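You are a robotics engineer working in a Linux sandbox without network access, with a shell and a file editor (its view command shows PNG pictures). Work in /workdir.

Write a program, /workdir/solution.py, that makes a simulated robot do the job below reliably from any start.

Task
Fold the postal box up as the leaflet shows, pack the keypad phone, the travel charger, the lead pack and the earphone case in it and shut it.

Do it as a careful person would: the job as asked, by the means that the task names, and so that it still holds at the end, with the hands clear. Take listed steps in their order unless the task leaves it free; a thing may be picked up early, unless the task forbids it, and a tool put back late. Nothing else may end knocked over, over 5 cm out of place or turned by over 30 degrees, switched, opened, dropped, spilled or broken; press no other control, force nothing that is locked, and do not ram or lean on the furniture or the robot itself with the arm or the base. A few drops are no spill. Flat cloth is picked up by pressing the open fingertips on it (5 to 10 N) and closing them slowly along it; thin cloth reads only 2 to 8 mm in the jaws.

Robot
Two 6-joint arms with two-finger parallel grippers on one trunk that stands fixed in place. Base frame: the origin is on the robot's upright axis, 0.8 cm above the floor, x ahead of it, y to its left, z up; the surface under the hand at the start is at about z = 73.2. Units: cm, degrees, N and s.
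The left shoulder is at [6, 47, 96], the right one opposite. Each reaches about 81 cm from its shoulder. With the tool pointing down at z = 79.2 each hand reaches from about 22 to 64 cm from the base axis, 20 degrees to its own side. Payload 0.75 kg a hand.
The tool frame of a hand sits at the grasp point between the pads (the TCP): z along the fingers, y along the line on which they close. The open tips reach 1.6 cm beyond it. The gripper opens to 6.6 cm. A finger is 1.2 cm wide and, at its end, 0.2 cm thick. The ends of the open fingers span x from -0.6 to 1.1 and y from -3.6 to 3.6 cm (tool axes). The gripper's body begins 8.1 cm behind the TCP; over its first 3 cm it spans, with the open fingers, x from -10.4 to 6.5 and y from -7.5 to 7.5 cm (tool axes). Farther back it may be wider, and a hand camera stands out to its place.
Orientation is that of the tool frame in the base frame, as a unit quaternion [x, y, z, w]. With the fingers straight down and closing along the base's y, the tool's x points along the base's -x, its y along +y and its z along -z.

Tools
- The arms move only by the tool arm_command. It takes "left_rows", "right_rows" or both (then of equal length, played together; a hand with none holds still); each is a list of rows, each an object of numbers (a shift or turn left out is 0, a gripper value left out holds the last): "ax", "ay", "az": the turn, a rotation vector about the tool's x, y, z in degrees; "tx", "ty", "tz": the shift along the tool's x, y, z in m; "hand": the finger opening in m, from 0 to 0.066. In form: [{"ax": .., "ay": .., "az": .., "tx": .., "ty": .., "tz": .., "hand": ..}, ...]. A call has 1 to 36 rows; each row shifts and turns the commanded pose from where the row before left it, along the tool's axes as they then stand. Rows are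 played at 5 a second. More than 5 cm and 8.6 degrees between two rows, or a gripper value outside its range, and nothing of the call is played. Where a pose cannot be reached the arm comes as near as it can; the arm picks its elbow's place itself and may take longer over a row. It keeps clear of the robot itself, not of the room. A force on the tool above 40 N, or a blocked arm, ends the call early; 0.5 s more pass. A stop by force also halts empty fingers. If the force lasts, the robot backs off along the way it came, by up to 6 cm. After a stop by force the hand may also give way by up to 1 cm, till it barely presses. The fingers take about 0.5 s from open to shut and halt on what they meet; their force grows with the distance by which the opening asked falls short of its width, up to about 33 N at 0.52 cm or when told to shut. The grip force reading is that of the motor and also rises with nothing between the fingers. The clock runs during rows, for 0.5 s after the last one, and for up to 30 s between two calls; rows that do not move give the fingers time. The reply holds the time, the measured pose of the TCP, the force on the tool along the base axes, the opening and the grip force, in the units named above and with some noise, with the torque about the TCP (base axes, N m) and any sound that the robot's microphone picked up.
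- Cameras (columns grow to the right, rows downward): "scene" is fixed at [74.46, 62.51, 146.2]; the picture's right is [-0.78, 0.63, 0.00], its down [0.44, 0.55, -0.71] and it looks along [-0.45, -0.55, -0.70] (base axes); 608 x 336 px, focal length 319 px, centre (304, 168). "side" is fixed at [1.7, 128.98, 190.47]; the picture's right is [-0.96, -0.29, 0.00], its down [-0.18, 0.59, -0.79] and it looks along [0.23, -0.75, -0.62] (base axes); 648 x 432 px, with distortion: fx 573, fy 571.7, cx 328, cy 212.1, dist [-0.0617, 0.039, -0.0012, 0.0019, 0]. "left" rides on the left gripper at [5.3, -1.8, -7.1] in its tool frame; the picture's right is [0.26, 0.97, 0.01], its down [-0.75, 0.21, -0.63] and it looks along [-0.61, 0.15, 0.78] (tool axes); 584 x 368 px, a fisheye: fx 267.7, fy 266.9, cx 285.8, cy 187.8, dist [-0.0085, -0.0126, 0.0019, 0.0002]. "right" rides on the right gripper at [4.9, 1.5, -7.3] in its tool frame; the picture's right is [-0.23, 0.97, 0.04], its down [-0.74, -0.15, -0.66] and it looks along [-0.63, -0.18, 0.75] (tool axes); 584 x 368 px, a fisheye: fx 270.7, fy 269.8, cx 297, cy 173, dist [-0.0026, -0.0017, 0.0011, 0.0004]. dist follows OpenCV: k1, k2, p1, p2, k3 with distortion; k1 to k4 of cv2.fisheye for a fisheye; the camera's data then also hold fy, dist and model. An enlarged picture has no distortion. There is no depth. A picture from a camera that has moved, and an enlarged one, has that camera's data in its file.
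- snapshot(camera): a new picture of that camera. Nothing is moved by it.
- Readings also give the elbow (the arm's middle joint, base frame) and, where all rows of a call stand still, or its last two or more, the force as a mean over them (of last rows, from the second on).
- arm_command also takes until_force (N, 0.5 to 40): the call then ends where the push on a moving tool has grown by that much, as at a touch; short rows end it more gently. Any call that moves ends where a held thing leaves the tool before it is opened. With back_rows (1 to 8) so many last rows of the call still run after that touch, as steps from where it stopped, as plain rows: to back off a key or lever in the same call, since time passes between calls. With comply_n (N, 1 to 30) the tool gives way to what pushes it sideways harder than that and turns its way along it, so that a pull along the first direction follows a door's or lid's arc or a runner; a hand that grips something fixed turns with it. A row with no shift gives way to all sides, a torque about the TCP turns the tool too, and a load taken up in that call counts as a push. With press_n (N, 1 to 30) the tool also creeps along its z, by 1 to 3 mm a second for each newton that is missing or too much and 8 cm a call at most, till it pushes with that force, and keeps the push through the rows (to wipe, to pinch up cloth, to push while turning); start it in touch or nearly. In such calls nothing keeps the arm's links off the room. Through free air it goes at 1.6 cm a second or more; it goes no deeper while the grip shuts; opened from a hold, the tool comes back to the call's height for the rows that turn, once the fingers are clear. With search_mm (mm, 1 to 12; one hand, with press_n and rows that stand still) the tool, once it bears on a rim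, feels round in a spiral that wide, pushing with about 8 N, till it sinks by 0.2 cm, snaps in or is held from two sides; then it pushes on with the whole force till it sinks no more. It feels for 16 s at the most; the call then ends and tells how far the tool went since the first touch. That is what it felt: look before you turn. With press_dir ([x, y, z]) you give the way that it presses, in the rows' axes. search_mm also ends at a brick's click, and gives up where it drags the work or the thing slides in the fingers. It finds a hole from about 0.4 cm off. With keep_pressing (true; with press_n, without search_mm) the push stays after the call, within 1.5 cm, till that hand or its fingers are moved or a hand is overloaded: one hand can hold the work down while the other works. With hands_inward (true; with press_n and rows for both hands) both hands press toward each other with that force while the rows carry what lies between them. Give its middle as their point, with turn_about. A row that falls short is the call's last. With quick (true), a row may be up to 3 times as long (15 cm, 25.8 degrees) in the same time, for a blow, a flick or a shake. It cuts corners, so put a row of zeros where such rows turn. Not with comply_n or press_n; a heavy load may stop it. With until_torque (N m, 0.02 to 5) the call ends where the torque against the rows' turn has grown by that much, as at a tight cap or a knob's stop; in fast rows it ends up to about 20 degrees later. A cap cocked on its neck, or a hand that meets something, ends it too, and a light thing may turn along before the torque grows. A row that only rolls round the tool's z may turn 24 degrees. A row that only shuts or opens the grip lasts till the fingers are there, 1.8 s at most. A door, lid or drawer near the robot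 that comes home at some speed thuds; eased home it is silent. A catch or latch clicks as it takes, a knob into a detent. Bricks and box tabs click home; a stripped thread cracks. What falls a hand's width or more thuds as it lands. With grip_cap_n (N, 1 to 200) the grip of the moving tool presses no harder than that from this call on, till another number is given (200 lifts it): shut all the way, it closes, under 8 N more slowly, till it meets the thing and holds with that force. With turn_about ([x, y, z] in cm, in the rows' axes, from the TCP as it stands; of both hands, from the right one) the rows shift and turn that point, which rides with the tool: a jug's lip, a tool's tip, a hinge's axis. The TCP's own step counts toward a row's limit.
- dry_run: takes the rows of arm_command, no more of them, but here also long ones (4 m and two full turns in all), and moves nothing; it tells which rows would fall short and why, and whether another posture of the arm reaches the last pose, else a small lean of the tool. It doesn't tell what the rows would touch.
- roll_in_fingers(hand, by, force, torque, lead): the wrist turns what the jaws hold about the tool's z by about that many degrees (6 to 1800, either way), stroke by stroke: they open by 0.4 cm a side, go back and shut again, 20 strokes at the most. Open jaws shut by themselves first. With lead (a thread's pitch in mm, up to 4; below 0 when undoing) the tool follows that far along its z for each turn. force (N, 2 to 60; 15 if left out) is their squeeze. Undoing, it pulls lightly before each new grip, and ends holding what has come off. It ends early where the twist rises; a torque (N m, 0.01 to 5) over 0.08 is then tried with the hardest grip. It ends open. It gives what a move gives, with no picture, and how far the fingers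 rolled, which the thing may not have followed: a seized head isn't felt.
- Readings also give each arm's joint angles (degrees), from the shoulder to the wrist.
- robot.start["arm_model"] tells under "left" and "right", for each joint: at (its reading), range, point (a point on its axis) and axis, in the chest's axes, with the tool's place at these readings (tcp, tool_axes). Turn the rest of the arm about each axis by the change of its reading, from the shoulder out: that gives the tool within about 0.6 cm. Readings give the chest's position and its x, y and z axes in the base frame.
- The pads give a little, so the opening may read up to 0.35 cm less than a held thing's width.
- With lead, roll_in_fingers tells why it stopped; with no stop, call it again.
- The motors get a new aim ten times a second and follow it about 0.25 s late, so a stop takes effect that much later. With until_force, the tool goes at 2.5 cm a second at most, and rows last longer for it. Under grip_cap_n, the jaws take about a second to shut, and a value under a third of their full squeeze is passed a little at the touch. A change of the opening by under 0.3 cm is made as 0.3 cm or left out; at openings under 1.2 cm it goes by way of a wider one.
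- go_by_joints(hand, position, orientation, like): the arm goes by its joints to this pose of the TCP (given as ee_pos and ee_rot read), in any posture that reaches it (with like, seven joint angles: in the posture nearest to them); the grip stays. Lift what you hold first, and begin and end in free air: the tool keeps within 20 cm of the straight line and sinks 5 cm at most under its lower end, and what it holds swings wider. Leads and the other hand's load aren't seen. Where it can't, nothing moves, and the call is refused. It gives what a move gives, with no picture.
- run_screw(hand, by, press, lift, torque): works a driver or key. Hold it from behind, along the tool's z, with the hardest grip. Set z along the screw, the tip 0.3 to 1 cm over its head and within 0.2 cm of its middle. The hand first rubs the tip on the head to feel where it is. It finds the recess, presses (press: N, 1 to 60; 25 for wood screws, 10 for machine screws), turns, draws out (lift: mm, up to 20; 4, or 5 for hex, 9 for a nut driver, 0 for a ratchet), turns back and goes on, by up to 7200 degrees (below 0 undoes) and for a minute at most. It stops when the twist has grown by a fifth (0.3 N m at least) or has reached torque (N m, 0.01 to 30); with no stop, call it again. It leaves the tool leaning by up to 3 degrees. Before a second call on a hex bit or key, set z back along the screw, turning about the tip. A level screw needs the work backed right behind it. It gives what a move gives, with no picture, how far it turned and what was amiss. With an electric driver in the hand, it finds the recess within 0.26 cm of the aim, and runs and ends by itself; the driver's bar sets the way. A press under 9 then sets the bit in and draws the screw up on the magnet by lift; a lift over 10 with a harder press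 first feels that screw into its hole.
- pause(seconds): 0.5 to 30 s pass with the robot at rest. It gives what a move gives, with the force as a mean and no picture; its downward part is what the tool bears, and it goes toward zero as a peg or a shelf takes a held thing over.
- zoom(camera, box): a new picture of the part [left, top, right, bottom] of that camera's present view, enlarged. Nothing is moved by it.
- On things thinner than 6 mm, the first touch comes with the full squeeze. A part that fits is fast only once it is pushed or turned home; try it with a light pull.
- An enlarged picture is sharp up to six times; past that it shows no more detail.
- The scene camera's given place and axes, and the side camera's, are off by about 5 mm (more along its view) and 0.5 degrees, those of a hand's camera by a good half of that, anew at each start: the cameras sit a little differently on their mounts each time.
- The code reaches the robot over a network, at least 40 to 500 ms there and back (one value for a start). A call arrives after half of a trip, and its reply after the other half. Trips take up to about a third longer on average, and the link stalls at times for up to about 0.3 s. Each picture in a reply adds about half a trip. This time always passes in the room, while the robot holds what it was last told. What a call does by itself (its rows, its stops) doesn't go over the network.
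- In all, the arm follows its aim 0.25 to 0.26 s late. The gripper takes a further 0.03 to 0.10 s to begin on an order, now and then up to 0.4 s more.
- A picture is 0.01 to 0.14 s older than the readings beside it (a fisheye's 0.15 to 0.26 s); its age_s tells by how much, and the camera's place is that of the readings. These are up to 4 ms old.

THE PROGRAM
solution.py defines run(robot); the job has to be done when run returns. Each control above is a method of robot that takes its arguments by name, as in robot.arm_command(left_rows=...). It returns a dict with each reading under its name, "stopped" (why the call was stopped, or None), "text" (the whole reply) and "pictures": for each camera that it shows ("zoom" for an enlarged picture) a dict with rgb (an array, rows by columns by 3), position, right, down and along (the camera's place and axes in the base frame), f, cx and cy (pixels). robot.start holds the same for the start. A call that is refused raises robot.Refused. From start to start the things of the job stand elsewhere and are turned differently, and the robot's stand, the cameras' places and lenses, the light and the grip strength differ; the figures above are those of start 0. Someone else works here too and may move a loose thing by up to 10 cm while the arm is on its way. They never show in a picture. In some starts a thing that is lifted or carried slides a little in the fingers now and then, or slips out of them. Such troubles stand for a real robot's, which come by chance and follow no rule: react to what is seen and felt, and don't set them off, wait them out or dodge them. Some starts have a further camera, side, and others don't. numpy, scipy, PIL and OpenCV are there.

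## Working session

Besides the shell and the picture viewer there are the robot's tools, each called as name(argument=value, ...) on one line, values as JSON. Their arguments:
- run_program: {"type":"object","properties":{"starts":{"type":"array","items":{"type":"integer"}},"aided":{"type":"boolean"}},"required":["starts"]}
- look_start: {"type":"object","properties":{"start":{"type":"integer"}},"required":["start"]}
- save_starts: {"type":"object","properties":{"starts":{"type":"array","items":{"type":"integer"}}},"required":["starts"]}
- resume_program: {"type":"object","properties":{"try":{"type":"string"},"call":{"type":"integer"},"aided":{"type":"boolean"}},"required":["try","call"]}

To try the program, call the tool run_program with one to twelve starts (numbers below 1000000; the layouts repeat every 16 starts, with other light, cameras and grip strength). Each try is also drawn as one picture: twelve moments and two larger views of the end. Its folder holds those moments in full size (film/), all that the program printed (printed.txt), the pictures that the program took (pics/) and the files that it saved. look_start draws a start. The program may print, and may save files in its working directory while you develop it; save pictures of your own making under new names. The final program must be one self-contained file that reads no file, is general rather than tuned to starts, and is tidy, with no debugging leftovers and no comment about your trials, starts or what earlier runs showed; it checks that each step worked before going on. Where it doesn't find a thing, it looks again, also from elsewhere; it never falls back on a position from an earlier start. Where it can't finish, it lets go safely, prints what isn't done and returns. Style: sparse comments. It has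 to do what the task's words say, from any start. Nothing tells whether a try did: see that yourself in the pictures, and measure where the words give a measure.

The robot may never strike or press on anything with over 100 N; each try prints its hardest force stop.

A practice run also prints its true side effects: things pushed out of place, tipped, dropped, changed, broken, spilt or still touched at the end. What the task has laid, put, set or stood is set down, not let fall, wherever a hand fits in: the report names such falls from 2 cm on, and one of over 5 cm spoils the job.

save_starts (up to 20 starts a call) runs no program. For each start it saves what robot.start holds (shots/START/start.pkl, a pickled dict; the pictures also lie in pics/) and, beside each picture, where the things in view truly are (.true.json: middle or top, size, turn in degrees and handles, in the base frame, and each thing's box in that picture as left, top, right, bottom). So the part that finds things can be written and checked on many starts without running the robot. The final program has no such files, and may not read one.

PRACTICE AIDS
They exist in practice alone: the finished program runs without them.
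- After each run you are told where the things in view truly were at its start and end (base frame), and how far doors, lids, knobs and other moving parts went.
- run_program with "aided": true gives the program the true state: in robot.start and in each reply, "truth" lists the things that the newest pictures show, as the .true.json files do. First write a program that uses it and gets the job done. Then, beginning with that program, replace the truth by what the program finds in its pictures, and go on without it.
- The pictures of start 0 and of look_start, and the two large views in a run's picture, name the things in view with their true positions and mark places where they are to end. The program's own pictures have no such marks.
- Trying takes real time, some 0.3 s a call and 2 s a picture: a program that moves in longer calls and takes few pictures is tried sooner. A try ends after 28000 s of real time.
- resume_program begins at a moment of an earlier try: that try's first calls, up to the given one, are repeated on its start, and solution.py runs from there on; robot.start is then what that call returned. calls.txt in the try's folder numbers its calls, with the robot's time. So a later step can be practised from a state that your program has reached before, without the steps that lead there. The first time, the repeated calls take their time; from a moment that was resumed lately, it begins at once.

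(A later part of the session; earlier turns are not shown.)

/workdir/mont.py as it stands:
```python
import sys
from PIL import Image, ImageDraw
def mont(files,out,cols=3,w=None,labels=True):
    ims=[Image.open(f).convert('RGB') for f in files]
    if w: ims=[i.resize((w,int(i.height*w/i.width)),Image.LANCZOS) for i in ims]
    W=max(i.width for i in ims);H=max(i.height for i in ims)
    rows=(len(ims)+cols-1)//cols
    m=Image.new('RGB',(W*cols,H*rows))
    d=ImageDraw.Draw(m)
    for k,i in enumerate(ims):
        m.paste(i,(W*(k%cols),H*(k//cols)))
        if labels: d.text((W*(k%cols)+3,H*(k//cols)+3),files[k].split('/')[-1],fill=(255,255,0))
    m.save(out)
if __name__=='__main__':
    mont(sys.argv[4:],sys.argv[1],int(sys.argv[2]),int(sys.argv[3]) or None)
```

View /tmp/e3.png

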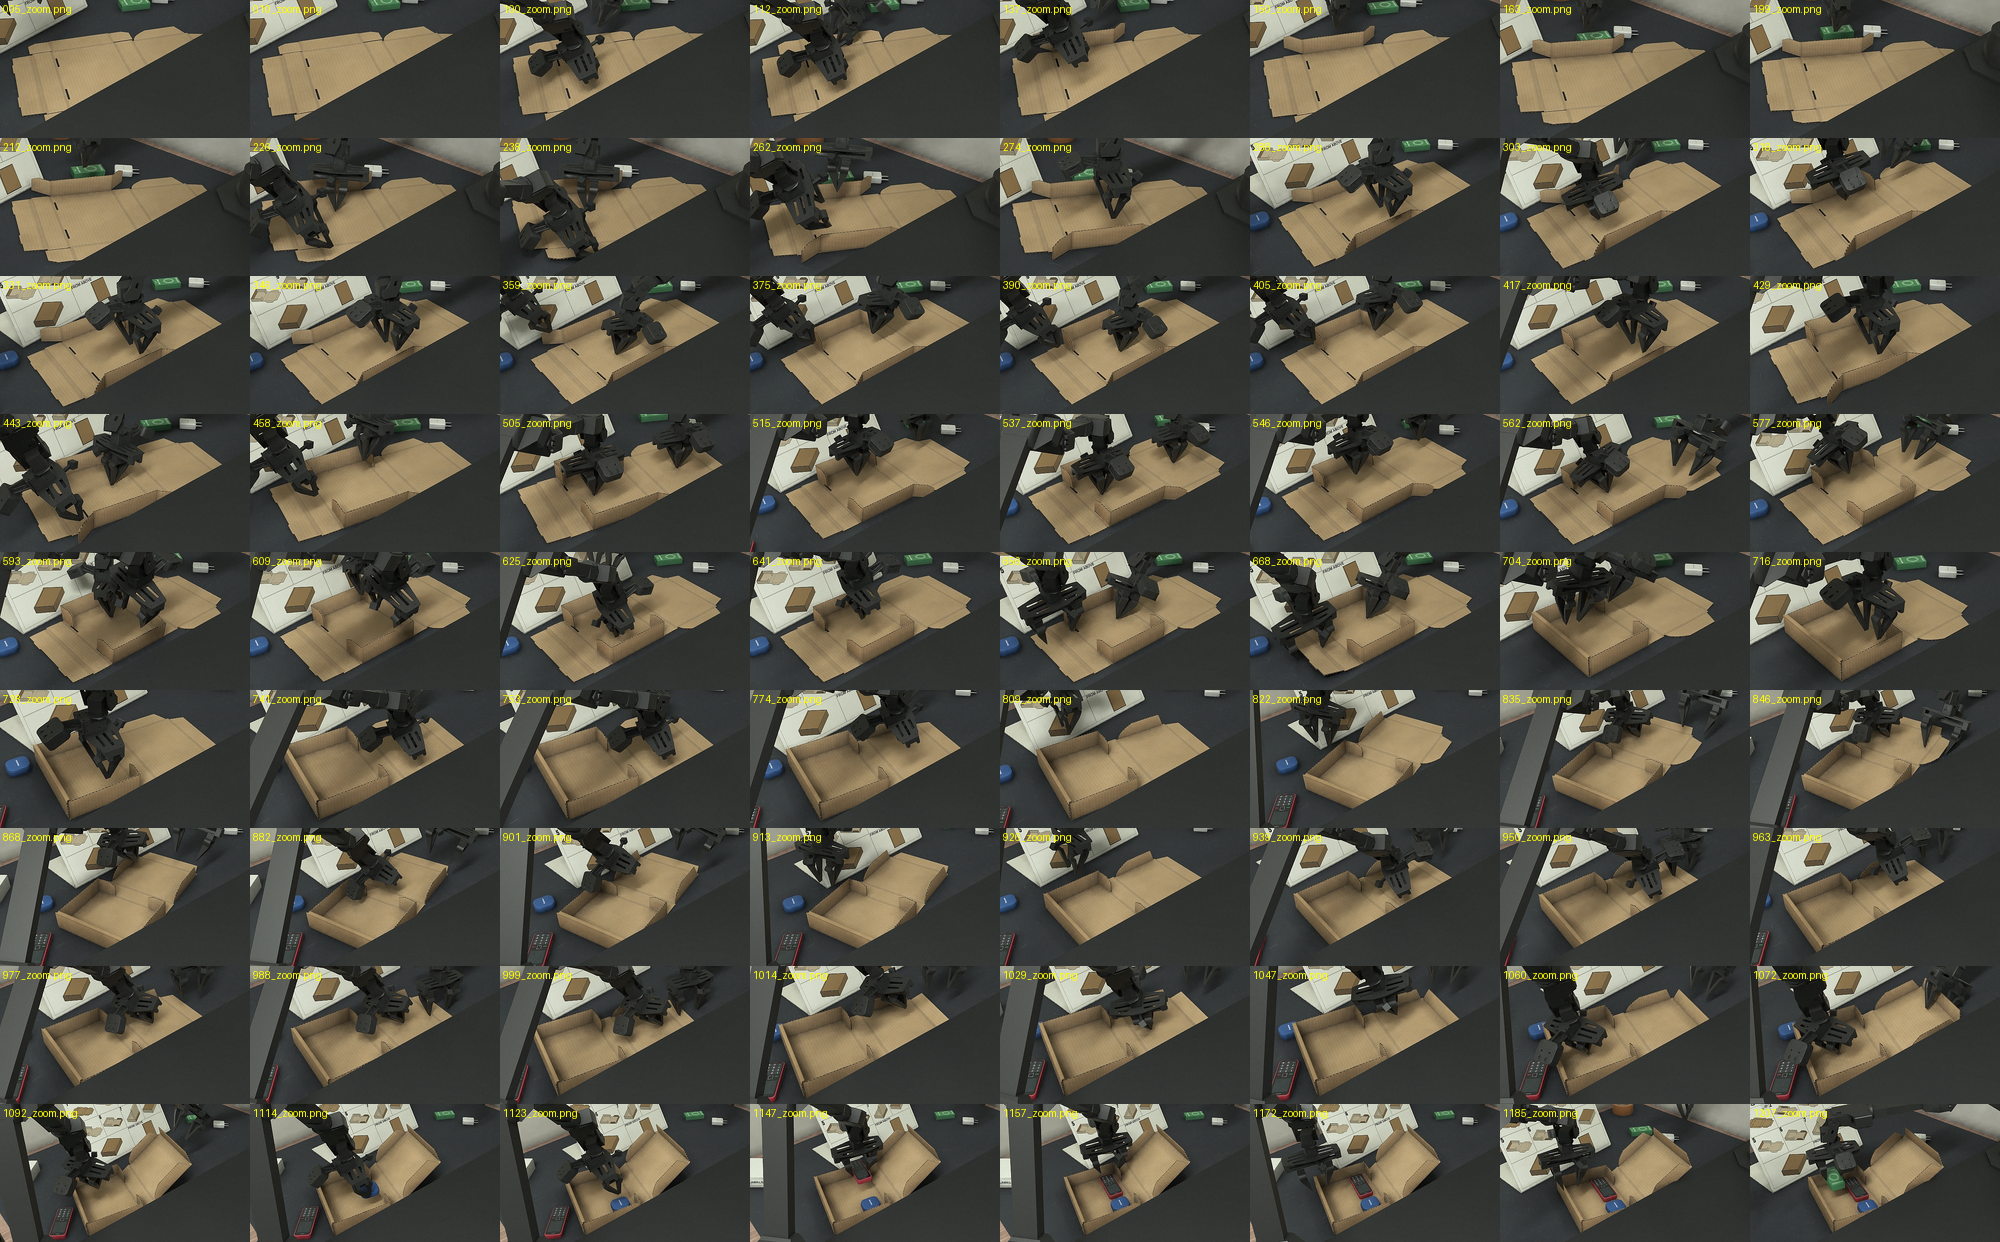

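```bash
cd /workdir/runs/109_start704004/pics; ls *.png | sort -n | awk -F_ '$1>=458 && $1<=566' | tr '\n' ' '; python3 /workdir/mont.py /tmp/e3.png 4 500 $(ls *.png | sort -n | awk -F_ '$1>=505 && $1<=518 || $1>=537 && $1<=549 || $1>=562&&$1<=565'); ls ../film; sed -n 432,545p ../calls.txt | awk '{printf "%s:%s:%s ", $1,$2,substr($4,1,3)}'; cd /workdir; sed -n 535,626p solution.py; sed -n 678,711p solution.py
```

```text
458_zoom.png 459_zoom.png 460_left.png 461_right.png 462_scene.png 463_side.png 464_left.png 465_right.png 467_right.png 472_right.png 505_zoom.png 506_zoom.png 507_left.png 508_right.png 515_zoom.png 516_zoom.png 517_left.png 518_right.png 519_scene.png 520_side.png 521_left.png 522_right.png 537_zoom.png 538_zoom.png 539_left.png 540_right.png 546_zoom.png 547_zoom.png 548_left.png 549_right.png 562_zoom.png 563_zoom.png 564_left.png 565_right.png 00_0s.png
01_53s.png
02_109s.png
03_177s.png
04_326s.png
05_511s.png
06_803s.png
07_955s.png
08_1153s.png
09_1376s.png
10_1693s.png
11_1999s.png
432:735.9:go_ 433:738.6:arm 434:738.8:sna 435:740.6:arm 436:741.7:arm 437:742.6:arm 438:743.5:arm 439:745.0:arm 440:746.1:arm 441:749.5:arm 442:750.7:arm 443:756.6:arm 444:757.5:arm 445:758.4:arm 446:759.7:arm 447:760.6:arm 448:761.9:arm 449:763.4:arm 450:764.5:arm 451:766.8:arm 452:771.4:go_ 453:779.3:arm 454:781.0:arm 455:782.5:arm 456:783.4:arm 457:784.3:arm 458:785.8:arm 459:786.8:arm 460:792.1:arm 461:793.6:arm 462:794.5:arm 463:795.4:arm 464:796.9:arm 465:797.8:arm 466:798.0:zoo 467:798.3:zoo 468:798.6:sna 469:798.9:sna 470:802.7:arm 471:803.6:arm 472:805.3:arm 473:806.2:arm 474:807.9:arm 475:808.1:zoo 476:808.4:zoo 477:808.7:sna 478:809.0:sna 479:815.5:sna 480:815.8:sna 481:816.1:sna 482:816.4:sna 483:821.3:go_ 484:822.2:go_ 485:823.5:arm 486:825.0:arm 487:825.9:arm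 488:826.8:arm 489:828.3:arm 490:829.2:arm 491:830.5:arm 492:832.0:arm 493:832.9:arm 494:833.8:arm 495:835.3:arm 496:836.2:arm 497:836.4:zoo 498:836.7:zoo 499:837.0:sna 500:837.3:sna 501:840.0:arm 502:841.1:arm 503:842.9:arm 504:843.8:arm 505:845.5:arm 506:845.7:zoo 507:846.0:zoo 508:846.3:sna 509:846.6:sna 510:849.8:go_ 511:850.7:go_ 512:852.2:arm 513:853.7:arm 514:854.6:arm 515:855.5:arm 516:856.8:arm 517:858.3:arm 518:859.2:arm 519:867.1:arm 520:868.4:arm 521:868.6:zoo 522:868.9:zoo 523:869.2:sna 524:869.5:sna 525:871.4:arm 526:872.3:arm 527:873.4:arm 528:874.6:arm 529:877.3:arm 530:880.0:arm 531:882.8:arm 532:884.9:arm 533:886.6:arm 534:888.4:arm 535:890.1:arm 536:890.3:zoo 537:890.6:zoo 538:890.9:sna 539:891.2:sna 540:900.7:go_ 541:901.6:go_ 542:906.9:arm 543:911.5:arm 544:913.0:arm 545:914.1:arm         for there, opening in orders:
            far, wide = gap(here, there)
            count = int(max(far / 4.6, wide / 8.2)) + 1
            pieces += [(blend(here, there, i / count), None) for i in range(1, count)] + [(there, opening)]
            here = there
        return pieces

    def rows(self, orders, count):
        rows = []
        for there, opening in orders[:count]:
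            step, self.command = inv(self.command) @ there, there
            values = [*step[:3, 3] / 100, *np.degrees(rotvec(step[:3, :3]))] + ([] if opening is None else [round(opening / 100, 5)])
            rows.append(dict(zip(('tx', 'ty', 'tz', 'ax', 'ay', 'az', 'hand'), map(float, values))))
        return rows + [{'tx': 0.0}] * (count - len(rows))


PLATFORM = prism(rectangle(-40, 17, -90, 90), 77.5, 83.3)


class Rig:
    """Both arms, what stands around them, and the moves that they can make."""

    def __init__(self, robot):
        self.robot = robot
        self.arms = [Arm(robot.start, side) for side in SIDES]
        self.reply = robot.start
        self.random = np.random.default_rng(1)
        self.box = None
        self.table = 74.0
        self.top = rectangle(30, 60, -50, 50)
        self.fixtures, self.walls = [], []
        self.items, self.packed = {}, set()
        self.heard, self.baffled = '', False

    def other(self, arm):
        return self.arms[1 - self.arms.index(arm)]

    def send(self, tracks, rest=0, **options):
        """Plays each arm's list of (joints, push, opening)."""
        orders = {arm: [arm.order(*step) for step in track + track[-1:] * rest] for arm, track in tracks.items()}
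        while any(orders.values()):
            orders = {arm: arm.divided(order) for arm, order in orders.items()}
            count = min(max(map(len, orders.values())), 36)
            self.reply = self.robot.arm_command(**{arm.side + '_rows': arm.rows(order, count) for arm, order in orders.items()},
                                                **options)
            lines, stop = self.reply['text'].split('\n'), self.reply['stopped']
            self.heard += ''.join(line for line in lines if 'click' in line)
            for arm in self.arms:
                arm.read(self.reply)
                short = stop or any('short by' in line and line.startswith(arm.side) for line in lines)
                arm.drift += 1 if short else 0.002 * (arm in orders)
            if stop and 'left the tool' in stop and not any(arm.load for arm in self.arms):
                # A wall that folds away from a finger counts as lost, too.
                count = int(re.search(r'\d+|$', stop)[0] or count)
                for arm in self.arms:
                    orders[arm], arm.command = orders.get(arm, [])[count:] or [(arm.command, arm.asked)], arm.reading
                continue
            if stop:
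                for arm in self.arms:
                    arm.restart()
                raise Failed(stop)
            orders = {arm: order[count:] for arm, order in orders.items()}

    def track(self, arm, poses, push=None, opening=None, step=1.5, angle=5.0):
        """Straight pieces through the poses; push and opening are one value or one for each pose."""
        poses = np.reshape(poses, (-1, 4, 4))
        pushes = np.broadcast_to(arm.push if push is None else push, (len(poses), 6))
        openings = np.broadcast_to(opening, len(poses))
        here, load, track = arm.goal, arm.push, []
        for there, new, width in zip(poses, pushes, openings):
            far, wide = gap(here, there)
            count = int(max(far / step, wide / angle, np.abs(arm.give(arm.aim, new - load)[0]).max() / 1.5)) + 1
            for t in np.arange(1, count + 1) / count:
                track.append((arm.joints(blend(here, there, t)), load + t * (new - load), width))
            here, load = there, new
        return track

    def move(self, arm, poses, push=None, opening=None, step=1.5, angle=5.0, **options):
        self.send({arm: self.track(arm, poses, push, opening, step, angle)}, **options)

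    def jaws(self, arm, opening, rest=1, **options):
        self.send({arm: [(arm.aim, arm.push, opening)]}, rest, **options)

    def settle(self, arm, within=0.12, tries=2):
        for _ in range(tries):
            far, wide = gap(arm.pose, arm.goal)
            if far < within and wide < 4 * within:
                break
            miss = np.clip(arm.aim - arm.q, -1.5, 1.5)
            arm.bias, arm.way = arm.bias + 0.65 * miss, np.clip(arm.way + miss / 0.15, -1, 1)
            self.send({arm: [(arm.aim, arm.push, None)]})

        """The hand trails and cuts corners, so it needs more room the farther it is from the route's ends."""
        t = np.linspace(0, 1, 11)[:, None]
        q = np.concatenate([a[..., None, :] * (1 - t) + b[..., None, :] * t for a, b in zip(corners, corners[1:])], -2)
        T, other = arm.true_pose(q), self.other(arm)
        away = np.minimum(*(norm((T - T[..., [end], :, :])[..., :3, 3]) for end in (0, -1)))
        pts = apply(T, np.vstack([finger[::3] for finger in fingers(opening)] + HOUSINGS))
        room = np.minimum(distance(self.scenery() + self.things() + self.walls, pts), pts[..., 2] - self.table).min(-1)
        crowding = self.crowding(arm.balls(q, opening), other.balls(other.aim, other.opening))
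        return (short_of(room, np.minimum(1.2 + 0.3 * away, 4.5)) ** 2 / 4 + crowding).sum(-1)

    def route(self, arm, goal, opening):
        """The corners of a way in joint angles, and how far it is from free."""
        way, fault = [goal], self.route_cost(arm, np.linspace(arm.aim, goal, 4), opening)
        bends = np.array([(0.3, 0, 0, 6), (0.7, 0, 0, 6)])
        for spread in np.linspace(1, 0.4, 9):
            if fault < 0.05:
                break
            tried = bends[:, None] + spread * self.random.normal(0, (0.2, 6, 7, 6), (2, 24, 4))
            T = pose(p=tried[..., 1:]) @ arm.true_pose(arm.aim + tried[..., :1].clip(0, 1) * (goal - arm.aim))
            corners = np.array(np.broadcast_arrays(arm.aim, *arm.joints(T), goal))
            faults = self.route_cost(arm, corners, opening) + 100 * arm.awkward(corners[1:3]).sum(0)
            best = np.argmin(faults + 0.002 * norm(np.diff(corners, axis=0)).sum(0))
            if faults[best] < 0.95 * fault:
                way, fault, bends = list(corners[1:, best]), faults[best], tried[:, best]
        return way, fault

    def realign(self, arm):
        """The robot's commanded pose drifts from the one reckoned here, most where a row falls short; this sets it anew."""
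        with suppress(self.robot.Refused):
            arm.read(self.robot.go_by_joints(hand=arm.side, position=arm.reading[:3, 3].tolist(), like=arm.posture,
                                             orientation=Rotation.from_matrix(arm.reading[:3, :3]).as_quat().tolist()))
            arm.restart()
            arm.drift = 0
```

View /tmp/e3.png

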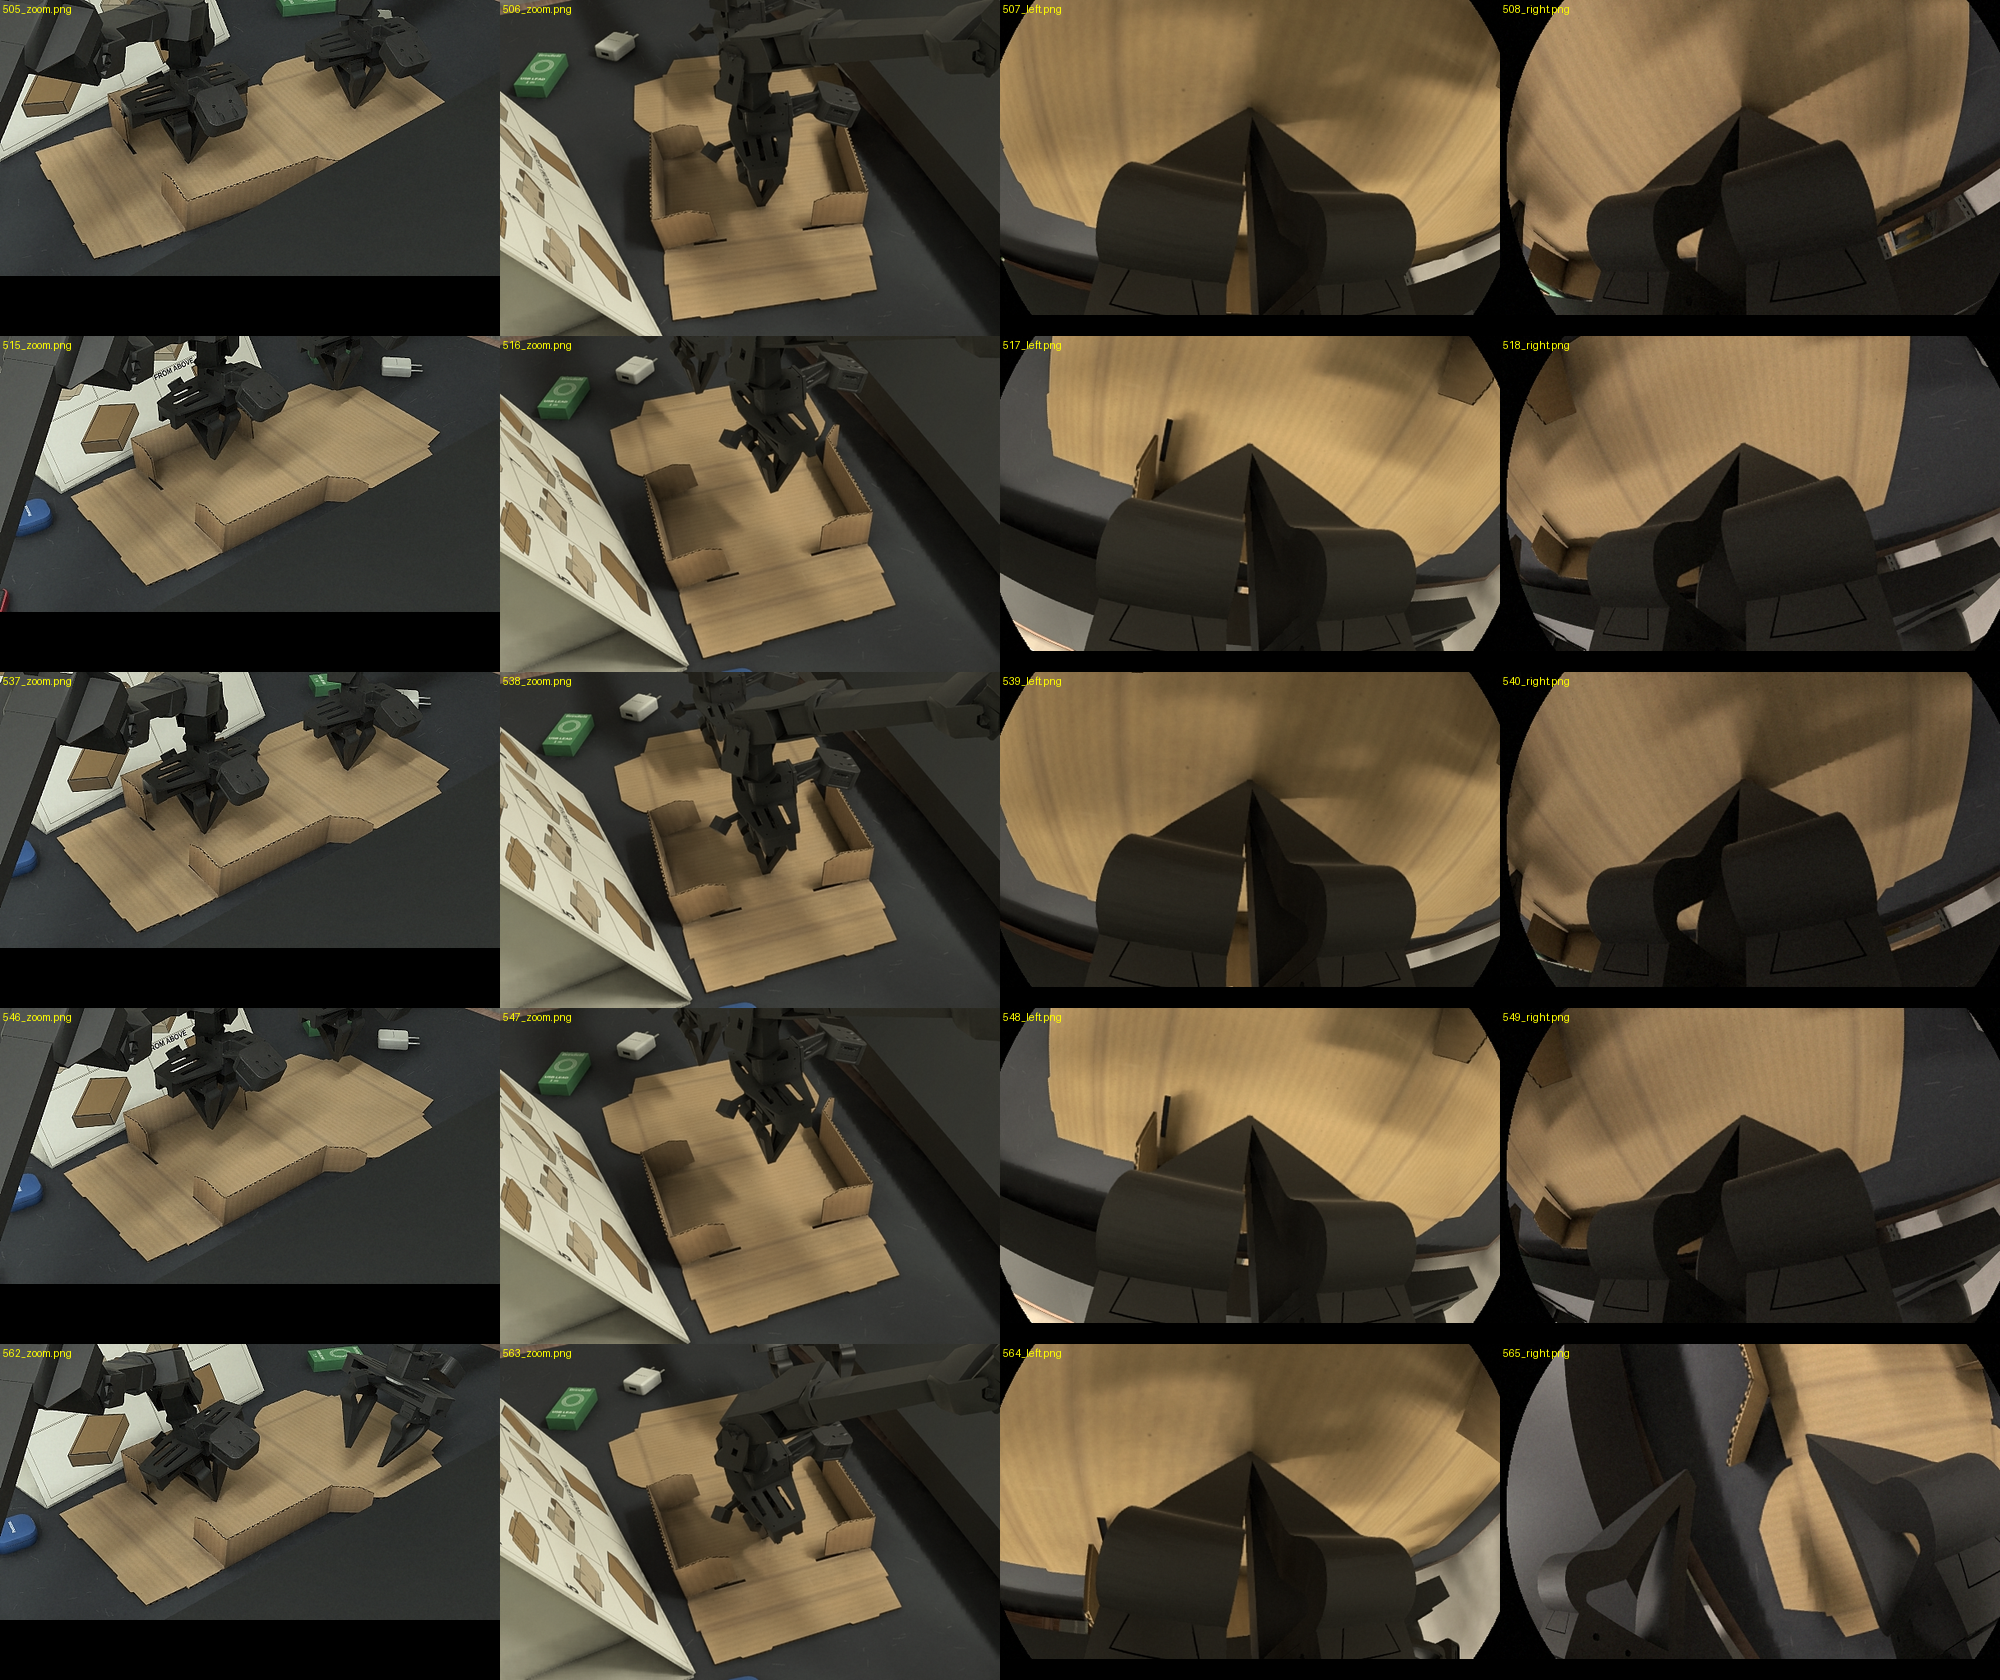

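```bash
cd /workdir && ls src && wc -l src/* && cat src/h_watch.py
```

```text
a_base.py
b_kin.py
c_box.py
c_item.py
d_arm.py
e_rig.py
f_sight.py
g_moves.py
h_plan.py
h_watch.py
h_x_survey.py
h_y_handle.py
i_fold.py
j_job.py
x_dev.py
x_job.py
   207 src/a_base.py
    52 src/b_kin.py
   124 src/c_box.py
    28 src/c_item.py
   137 src/d_arm.py
   186 src/e_rig.py
   121 src/f_sight.py
   298 src/g_moves.py
    74 src/h_plan.py
   125 src/h_watch.py
   204 src/h_x_survey.py
   155 src/h_y_handle.py
   261 src/i_fold.py
   138 src/j_job.py
    27 src/x_dev.py
    87 src/x_job.py
  2224 total


class Watcher(Planner):
    """Finds the box in the pictures and keeps track of it."""

    JITTER = np.repeat((0.04, 0.0008), 3)

    def __init__(self, robot):
        super().__init__(robot)
        self.stands = [Stand(robot.start, name) for name in robot.start['pictures'] if name not in SIDES]

    def snap(self, camera):
        return Sight(self.robot.snapshot(camera=camera.side)['pictures'][camera.side], camera, self.arms)

    def enlarge(self, stand, pts):
        view = stand.view
        px = view.pixels(pts, stand.camera_pose(None, stand.errors))
        low = np.clip(px.min(0) - 10, 0, (view.w - 60, view.h - 40))
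        high = np.clip(px.max(0) + 10, low + (60, 40), (view.w, view.h))
        reply = self.robot.zoom(camera=stand.side, box=[int(v) for v in (*low, *high)])
        return Sight(reply['pictures']['zoom'], stand, self.arms)

    def matches(self, sights, reach, *more):
        others = [PLATFORM] + self.fixtures + self.things()
        return [match for match in (sight.edges(self.box, others, reach, *more) for sight in sights) if match]

    def guesses(self, sights, far, yaws):
        """For each range of turns, the place where the box covers the most card."""
        start, pts = self.box.place, carried(stacked(self.box.panels())[FACES.panel], FACES.point)
        masks, middle = [sight.softened(sight.card, 0.6, start[:3, 3]) for sight in sights], shift(*pts.mean(0)[:2])

        def place(p):
            return shift(p.dx, p.dy) @ start @ middle @ turn(Z, p.yaw) @ inv(middle)

        def cost(p):
            return -100 * sum(sample(mask, sight.pixels(apply(place(p), pts))).mean(1) for sight, mask in zip(sights, masks))

        return [place(self.search(cost, dict(dx=(-far, 0, far), dy=(-far, 0, far), yaw=yaw), 18, 30)) for yaw in yaws]

    def fit(self, sights, spreads, reaches, chosen=slice(None)):
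        """Adjusts the box's place, creases and cameras, each within its spread, till the edges lie on those seen."""
        box = self.box
        spreads = {**spreads, **dict.fromkeys(sights, self.JITTER)}
        state = {'place': np.r_[box.place[:3, 3], heading(box.place)], **box.angles, **dict.fromkeys(sights, np.zeros(6)),
                 **{camera: camera.errors for camera in self.arms + self.stands}}
        ends = np.cumsum([np.size(spread) for spread in spreads.values()])
        slots = {key: np.arange(end - np.size(spread), end).reshape(np.shape(spread)) for (key, spread), end in zip(spreads.items(), ends)}
        x = np.zeros(ends[-1])
        for camera in set(self.arms + self.stands) & set(spreads):
            x[slots[camera]], state[camera] = camera.errors / spreads[camera], 0

        def value(key, x):
            return state[key] + x[..., slots[key]] * spreads[key] if key in slots else state[key]

        def place(x):
            return pose(rot(Z, value('place', x)[..., 3]), value('place', x)[..., :3])

        def misses(match, x):
            sight = match.sight
            eye = sight.camera.camera_pose(sight.q, value(sight.camera, x)) @ twist(value(sight, x))
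            frames = (inv(eye) @ place(x))[..., None, :, :] @ stacked(panel_poses({name: value(name, x) for name in PANELS}))
            return (carried(frames[:, match.panel], match.point) * match.plane).sum(-1) * match.found / match.blur

        for reach in reaches:
            parts = []
            for match in self.matches(sights, reach, None, chosen):
                used = np.hstack([slots[key] for key in ('place', *PANELS, match.sight, match.sight.camera) if key in slots])
                miss = misses(match, np.vstack([x, x + 0.002 * np.eye(len(x))[used]]))
                parts.append((used, x[used], miss[0], (miss[1:] - miss[0]) / 0.002))
            for loose in (4, 2, 1, 1):
                known, pull = np.eye(len(x)), x.copy()
                for used, then, miss, slope in parts:
                    miss = miss + (x[used] - then) @ slope
                    weighted = slope * 0.3 / (1 + (miss / loose / 2) ** 2) ** 2
                    known[np.ix_(used, used)] += weighted @ slope.T
                    pull[used] += weighted @ miss
                x = x - np.linalg.solve(known, pull)
            box.place = place(x)
            box.angles = {name: float(value(name, x)) for name in PANELS}
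            for sight in sights:
                sight.camera.errors = value(sight.camera, x)
                sight.T = sight.camera.camera_pose(sight.q, sight.camera.errors) @ twist(value(sight, x))
        doubt = np.sqrt(np.diag(np.linalg.inv(known)))
        return {key: doubt[slot] * spreads[key] for key, slot in slots.items()}

    def agreement(self, sights, chosen=slice(None)):
        return np.concatenate([np.zeros(10)] + [match.found for match in self.matches(sights, 0.25, None, chosen)]).mean()

    def follow(self, sights, chosen, far=12):
        """Finds the box's place by the chosen edges, also where it has been moved."""
        def attempt(place):
            self.box.place = place
            self.fit(sights, {'place': np.array([2, 2, 0.001, 5])}, (1.6, 1.6, 1, 0.6, 0.4), chosen)
            return self.agreement(sights, chosen), self.box.place

        tried = [attempt(self.box.place)]
        if tried[0][0] < 0.55:
            tried += [attempt(place) for place in self.guesses(sights, far, [(yaw - 12, yaw, yaw + 12) for yaw in range(-2 * far, 2 * far + 1, 24)])]
        self.box.place = max(tried, key=lambda entry: entry[0] + 0.08 * (entry is tried[0]))[1]

    def scan(self, sights, loose):
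        """Tries the loose creases through their ranges."""
        def bent(angles):
            return {name: angle for group, angle in zip(loose, angles) for name in group.names}

        def merit(angles, reach):
            return sum((match.found - match.due).sum() for match in self.matches(sights, reach, bent(angles)))

        reach = 0.9 if 'lid' in loose[-1].names else 0.4
        rough = sorted(product(*(np.arange(group.low, group.high + 1, 7.0) for group in loose)), key=lambda angles: -merit(angles, reach))
        fine = [np.add(near, step) for near in rough[:4] for step in product((-2.3, 0, 2.3), repeat=len(loose))]
        self.box.angles.update(bent(max(fine, key=lambda angles: merit(angles, 0.3))))

    def measure(self, sights, loose):
        """Brings the box up to date; tells whether the loose panels were seen well."""
        names = {name for group in loose for name in group.names}
        moved = np.array([bool(lineage(name) & names) for name in PANELS])[EDGES.panel]
        self.follow(sights, ~moved)
        if loose:
            self.scan(sights, loose)
        spreads = {name: 8.0 if name in names else 3.0 for name, angle in self.box.angles.items() if name in names or angle}
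        before = self.box.angles
        doubt = self.fit(sights, {'place': np.array([1, 1, 0.001, 3]), **spreads}, (0.5, 0.35, 0.25))
        self.box.angles.update({name: before[name] for name in spreads if name not in names})
        return self.agreement(sights) > 0.55 and (not loose or doubt[loose[0].names[0]] < 2.5 and self.agreement(sights, moved) > 0.5)
```

```bash
cd /workdir && cat src/j_job.py && cat lib.py && cat /tmp/rp.py; cat fin.sh mk.sh ed.py
```

```text
ON_BASE, ON_LID = Press((-7, 0, 7), (-6, 0, 6)), Press((-7, 0, 7), (16, 21.7, 27))
WALLS, WINGS = ['side+', 'side-'], ['wing+', 'wing-']
EARS = [end + ' ear' + tag for end in ('front', 'back') for tag in '+-']


class Job(Folder):
    """The leaflet's steps, each repeated till the pictures show it done."""

    doubtful = ()

    def find_box_again(self):
        self.follow(self.overview(), slice(None), 30)
        self.look(self.doubtful)

    def attempt(self, work, move):
        self.doubtful = move.loose
        try:
            work(move)
            self.baffled = False
        except Failed as trouble:
            self.baffled = True
            print('trying again:', trouble)
        self.release()
        self.look(move.loose)

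    def fold(self, names, least, work, plan):
        """Works on creases, the handiest first; plan makes the move from a crease's name and its tries so far."""
        tries = dict.fromkeys(names, 0)
        while True:
            due = [name for name in names if self.box.angles[name] < least - 1.5 * tries[name]]
            if not due:
                return
            name = min(due, key=lambda name: self.stance(plan(name, 0)).score) if due[1:] else due[0]
            if tries[name] == 5:
                raise Failed(f'the {name} does not stay folded')
            self.attempt(work, plan(name, tries[name]))
            tries[name] += 1

    def raise_sides(self):
        self.fold(WALLS, 87, self.sweep, lambda name, tries: Sweep(self.box, name, ON_BASE, 171 + 2 * tries))

    def turn_in_ears(self):
        self.fold(EARS, 86, self.tuck, lambda name, tries: Tuck(self.box, name, ON_BASE, 169 + 2 * tries))
        self.fold(WALLS, 87, self.sweep, lambda name, tries: Sweep(self.box, name, ON_BASE, 97 + 18 * tries))

    def repeat(self, done, work, plan, trouble):
        tries = 0
        while not done():
            if tries == 3:
                raise Failed(trouble)
            self.attempt(work, plan())
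            tries += 1

    def roll_front_wall(self):
        self.repeat(lambda: self.heard and self.box.angles['front'] > 82, self.roll, lambda: Roll(self.box, ON_BASE),
                    'the front wall does not lock')
        self.box.angles.update(LOCKED)

    def fold_lid_edges(self):
        self.fold(WINGS, 89, self.sweep, lambda name, tries: Sweep(self.box, name, ON_LID, 172 + 2 * tries))
        self.fold(['flap'], 55, self.sweep, lambda name, tries: Sweep(self.box, name, Press((-7, 0, 7), (17.5, 20, 24)), 122 + 6 * tries))

    def raise_back_wall(self):
        self.fold(['back'], 20, self.sweep, lambda name, tries: Lid(self.box, Press((-7, 0, 7), (-5, 0, 4), 15), 106))

    @staticmethod
    def slot(item):
        """Two rows, with room for the fingers beside each thing."""
        long, wide = item.size[:2] / 2
        x, y, yaw = {'earphone case': (8.4 - wide, 3.7, 90), 'keypad phone': (long - 9.4, 6.8 - wide, 0),
                     'lead pack': (long - 9.2, wide - 5.2, 0), 'travel charger': (5.2, wide - 5.1, 0)}[item.name]
        return shift(x, y, HALF) @ turn(Z, yaw)

    def check_packed(self, name):
        try:
            item = self.locate(name)
        except Failed:
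            # The box may have come to hide it.
            self.prepare(Fetch(self.items[name]))
            item = self.locate(name)
        corners = apply(inv(self.box.place), item.corners(-0.4))
        self.packed.discard(name)
        if (outside_by(rectangle(-10.6, 10.6, -7.5, 8), corners) < 0).all():
            self.packed.add(name)
        return name in self.packed

    def pack(self):
        for name in ('earphone case', 'keypad phone', 'lead pack', 'travel charger') * 2:
            tries = 0
            while not self.check_packed(name) and tries < 4:
                self.attempt(self.put, Put(self.items[name], self.slot(self.items[name])))
                tries += 1
        if len(self.packed) < len(ITEMS):
            raise Failed('not in the box: ' + ', '.join(set(ITEMS) - self.packed))

    def is_shut(self):
        """Seen from low down, a lid that stood ajar would show against the table beyond the box."""
        def beyond(camera):
            return ajar[~blocked([body], camera[:3, 3], unit(ajar - camera[:3, 3]), 999)]

        angles, body = self.box.angles, prism(rectangle(-11.6, 11.6, -9.1, 9.1), -1, 5.35) @ inv(self.box.place)
        if angles['back'] + angles['lid'] < 155:
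            return False
        ajar = apply(self.box.place, block(np.linspace(-10.2, 10.2, 21), (-6.8, -6, -5, -4), [6.1]))
        options = [(arm, q) for arm in self.arms for q in self.viewpoints(arm, ajar.mean(0), 24, 36, 76)]
        for arm, q in sorted(options, key=lambda option: -len(beyond(option[0].camera_pose(option[1]))))[:10:2]:
            sight = self.look_from(arm, q)
            pts = beyond(sight.T)
            if len(pts) and (sight.sees(pts, [PLATFORM]) & (sample(sight.card, sight.pixels(pts)) < 0.3)).mean() > 0.6:
                angles.update(back=88, lid=92)
                return True
        angles['lid'] = min(angles['lid'], 84)
        return False

    def shut_lid(self):
        self.look([Loose([name], self.box.angles[name] - 14, self.box.angles[name] + 14) for name in ('back', 'lid')])
        self.repeat(self.is_shut, self.shut, lambda: Shut(self.box), 'the lid does not stay shut')


def run(robot):
    job = Job(robot)
    steps = [job.survey, job.raise_sides, job.turn_in_ears, job.roll_front_wall, job.fold_lid_edges, job.raise_back_wall,
             job.pack, job.shut_lid]
    for _ in range(4):
        try:
            while steps:
                steps[0]()
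                steps.pop(0)
            return
        except (Failed, robot.Refused, ValueError) as trouble:
            print(trouble)
            if steps[0] not in (job.survey, job.find_box_again):
                steps.insert(0, job.find_box_again)
        finally:
            job.clear_hands()
    print('not done:', ', '.join(step.__name__.replace('_', ' ') for step in steps))
import glob,json,pickle,sys,time,os
for _f in sorted(glob.glob('/workdir/src/[a-w]_*.py'))+['/workdir/src/x_dev.py','/workdir/src/x_job.py']: exec(compile(open(_f).read(),_f,'exec'))
np.set_printoptions(precision=2,suppress=True,linewidth=200)
STARTS=sorted(int(d.split('/')[-1]) for d in glob.glob('/workdir/shots/*'))
def start(s): return pickle.load(open(f'/workdir/shots/{s}/start.pkl','rb'))
def truth(s):
    D={}
    for f in glob.glob(f'/workdir/shots/{s}/pics/000_*.true.json'):
        T=json.load(open(f));D.update({t['name']:t for t in (T if isinstance(T,list) else T['things'])})
    return D
def sheet(ims,cols,out='/tmp/o.png',scale=1):
    H=max(i.shape[0] for i in ims);W=max(i.shape[1] for i in ims);M=np.zeros((H*-(-len(ims)//cols),W*cols,3),np.uint8)
    for k,i in enumerate(ims):
        i=np.clip(i,0,255).astype(np.uint8);i=i if i.ndim==3 else i[...,None]
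        M[H*(k//cols):H*(k//cols)+i.shape[0],W*(k%cols):W*(k%cols)+i.shape[1]]=i
    cv2.imwrite(out,cv2.resize(M,None,fx=scale,fy=scale,interpolation=cv2.INTER_AREA if scale<1 else cv2.INTER_NEAREST)[...,::-1])
def overlay(J,S,reach=.3):
    ims=[]
    for s in S:
        im=np.clip(s.colour*1.3,0,255).astype(np.uint8);im[s.open<.5]//=2
        for m in J.matches([s],reach):
            for p,f in zip(m.px,m.found): cv2.circle(im,tuple(np.int32(p*16)),12,(0,255,0) if f else (255,0,0),-1,cv2.LINE_AA,4)
        ims.append(im)
    return ims
class _R:
    class Refused(Exception): pass
_LOGS={}
def log(run):
    if run not in _LOGS: _LOGS[run]={n:(name,kw,r) for name,kw,r,n in pickle.load(open(f'/workdir/runs/{run}/log.pkl','rb'))}
    return _LOGS[run]
def looks(run): return sorted(int(f.split('look')[-1][:-3]) for f in glob.glob(f'/workdir/runs/{run}/look*.ck'))
def picfile(run,n):
    L=log(run);ns=[k for k in L if k and L[k][2]['pictures']]
    fs=sorted((f for f in glob.glob(f'/workdir/runs/{run}/pics/*.png')),key=lambda f:int(f.split('/')[-1].split('_')[0]))
    return fs[len(fs)-len(ns)+ns.index(n)]
def sight(J,run,n):
    name,kw,r=log(run)[n];k,pic=list(r['pictures'].items())[0]
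    pic=dict(pic,rgb=cv2.imread(picfile(run,n))[...,::-1])
    J.robot.truth.update({t['name']:t for t in r.get('truth',[])});J.robot.n=n
    return Sight(pic,{c.side:c for c in J.stands+J.arms}[kw['camera']],J.arms)
def relook(run,n,extra=0,name='look'):
    r=_R();J=Dev.load(r,f'{run}/{name}{n}');L=log(run);r.truth={t['name']:t for t in L[n][2].get('truth',[])};S=[]
    while n+1 in L:
        n+=1
        if L[n][0] in('zoom','snapshot'): S.append(sight(J,run,n))
        elif extra and L[n+1][0]=='snapshot':
            extra-=1
            for a in J.arms: a.read(L[n][2])
        else: break
    return J,S
def trueangles(J): return {k:v for k,v in J.tangles(J.robot.truth.values()).items()}
def crop(s,im,pt,r,size=400):
    c=s.pixels(pt);h=r*s.f[0]/norm(pt-s.T[:3,3]);k=size/2/h
    return cv2.warpAffine(im,np.array([[k,0,size/2-k*c[0]],[0,k,size/2-k*c[1]]]),(size,size),flags=cv2.INTER_CUBIC)
exec(open('/workdir/lib.py').read())
def raw(J,run,ns):
    out=[];P=[]
    for n in ns:
        f=glob.glob(f'/workdir/runs/{run}/pics/{n}_*.png')[0];pic=json.load(open(f[:-3]+'json'));pic['rgb']=cv2.imread(f)[...,::-1];k=f[:-4].split('_')[-1]
        cam=min(J.stands,key=lambda s:norm(s.view.T[:3,3]-pic['position'])) if k not in SIDES else [a for a in J.arms if a.side==k][0]
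        P.append((pic,cam))
    def upd(pic,cam):
        if cam in J.arms: cam.q=cam.kin.inverse(View(pic).T@inv(cam.camera))
    for pic,cam in P[:4]: upd(pic,cam)
    for i,(pic,cam) in enumerate(P):
        upd(pic,cam)
        if i>3 and cam in J.arms: cam.opening=6.6
        out.append(Sight(pic,cam,J.arms))
    return out
def fresh():
    r=_R();J=Dev.load(r,'110_start608003/986');r.truth={}
    old=J.box.place;J.box.place=J.off@shift(43.8,3.2,75.1)@turn(Z,-2);J.box.place[2,3]=old[2,3]
    for it in J.items.values(): it.place=J.box.place@inv(old)@it.place
    return J
def replay(J,ns,loose,op,run='109_start608003'):
    for a,o in zip(J.arms,op): a.opening=o
    S=raw(J,run,ns);print(ns[0])
    for k in range(4,len(S)+1):
        if J.measure(S[:k],loose): break
    print('   ',{k:round(v) for k,v in J.box.angles.items() if k in('back','lid','flap')})
    return S
if __name__=='__main__':
  for flap in (48,56,62,70):
    J=fresh();J.box.angles.update(flap=flap);print('FLAP',flap);LL=Lid(J.box,None,100).loose
    replay(J,[1162,1163,1164,1165],(),(3,0.1))
    J.box.angles.update(back=90,lid=62)
    S=replay(J,[1185,1186,1187,1188,1190,1192],(),(6.6,0.1))
    if flap==70: ims=overlay(J,S)
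    replay(J,[1200,1201,1202,1203,1205],LL,(6.6,6.6))
    replay(J,[1210,1211,1212,1213],(),(6.6,.1))
    J.box.angles.update(back=90,lid=62)
    replay(J,[1230,1231,1232,1233,1235,1237],(),(6.6,0.1))
    S=replay(J,[1245,1246,1247,1248],LL,(6.6,6.6))
  sheet(ims+overlay(J,S)[:2],4,scale=.75)
cd /workdir; cat src/[a-w]_*.py | grep -v 'self\.note(' | sed 's/, px=px)/)/' > solution.py
cd /workdir; cat src/[a-w]_*.py src/x_{dev,job}.py $@ > solution.py
def sub(f,a,b):
    f='/workdir/src/'+f; s=open(f).read(); assert s.count(a)==1,(f,s.count(a),a); open(f,'w').write(s.replace(a,b))
def between(f,a,b,new):
    f='/workdir/src/'+f; s=open(f).read(); i=s.index(a); j=s.index(b,i+1) if b else len(s); open(f,'w').write(s[:i]+new+s[j:])
```

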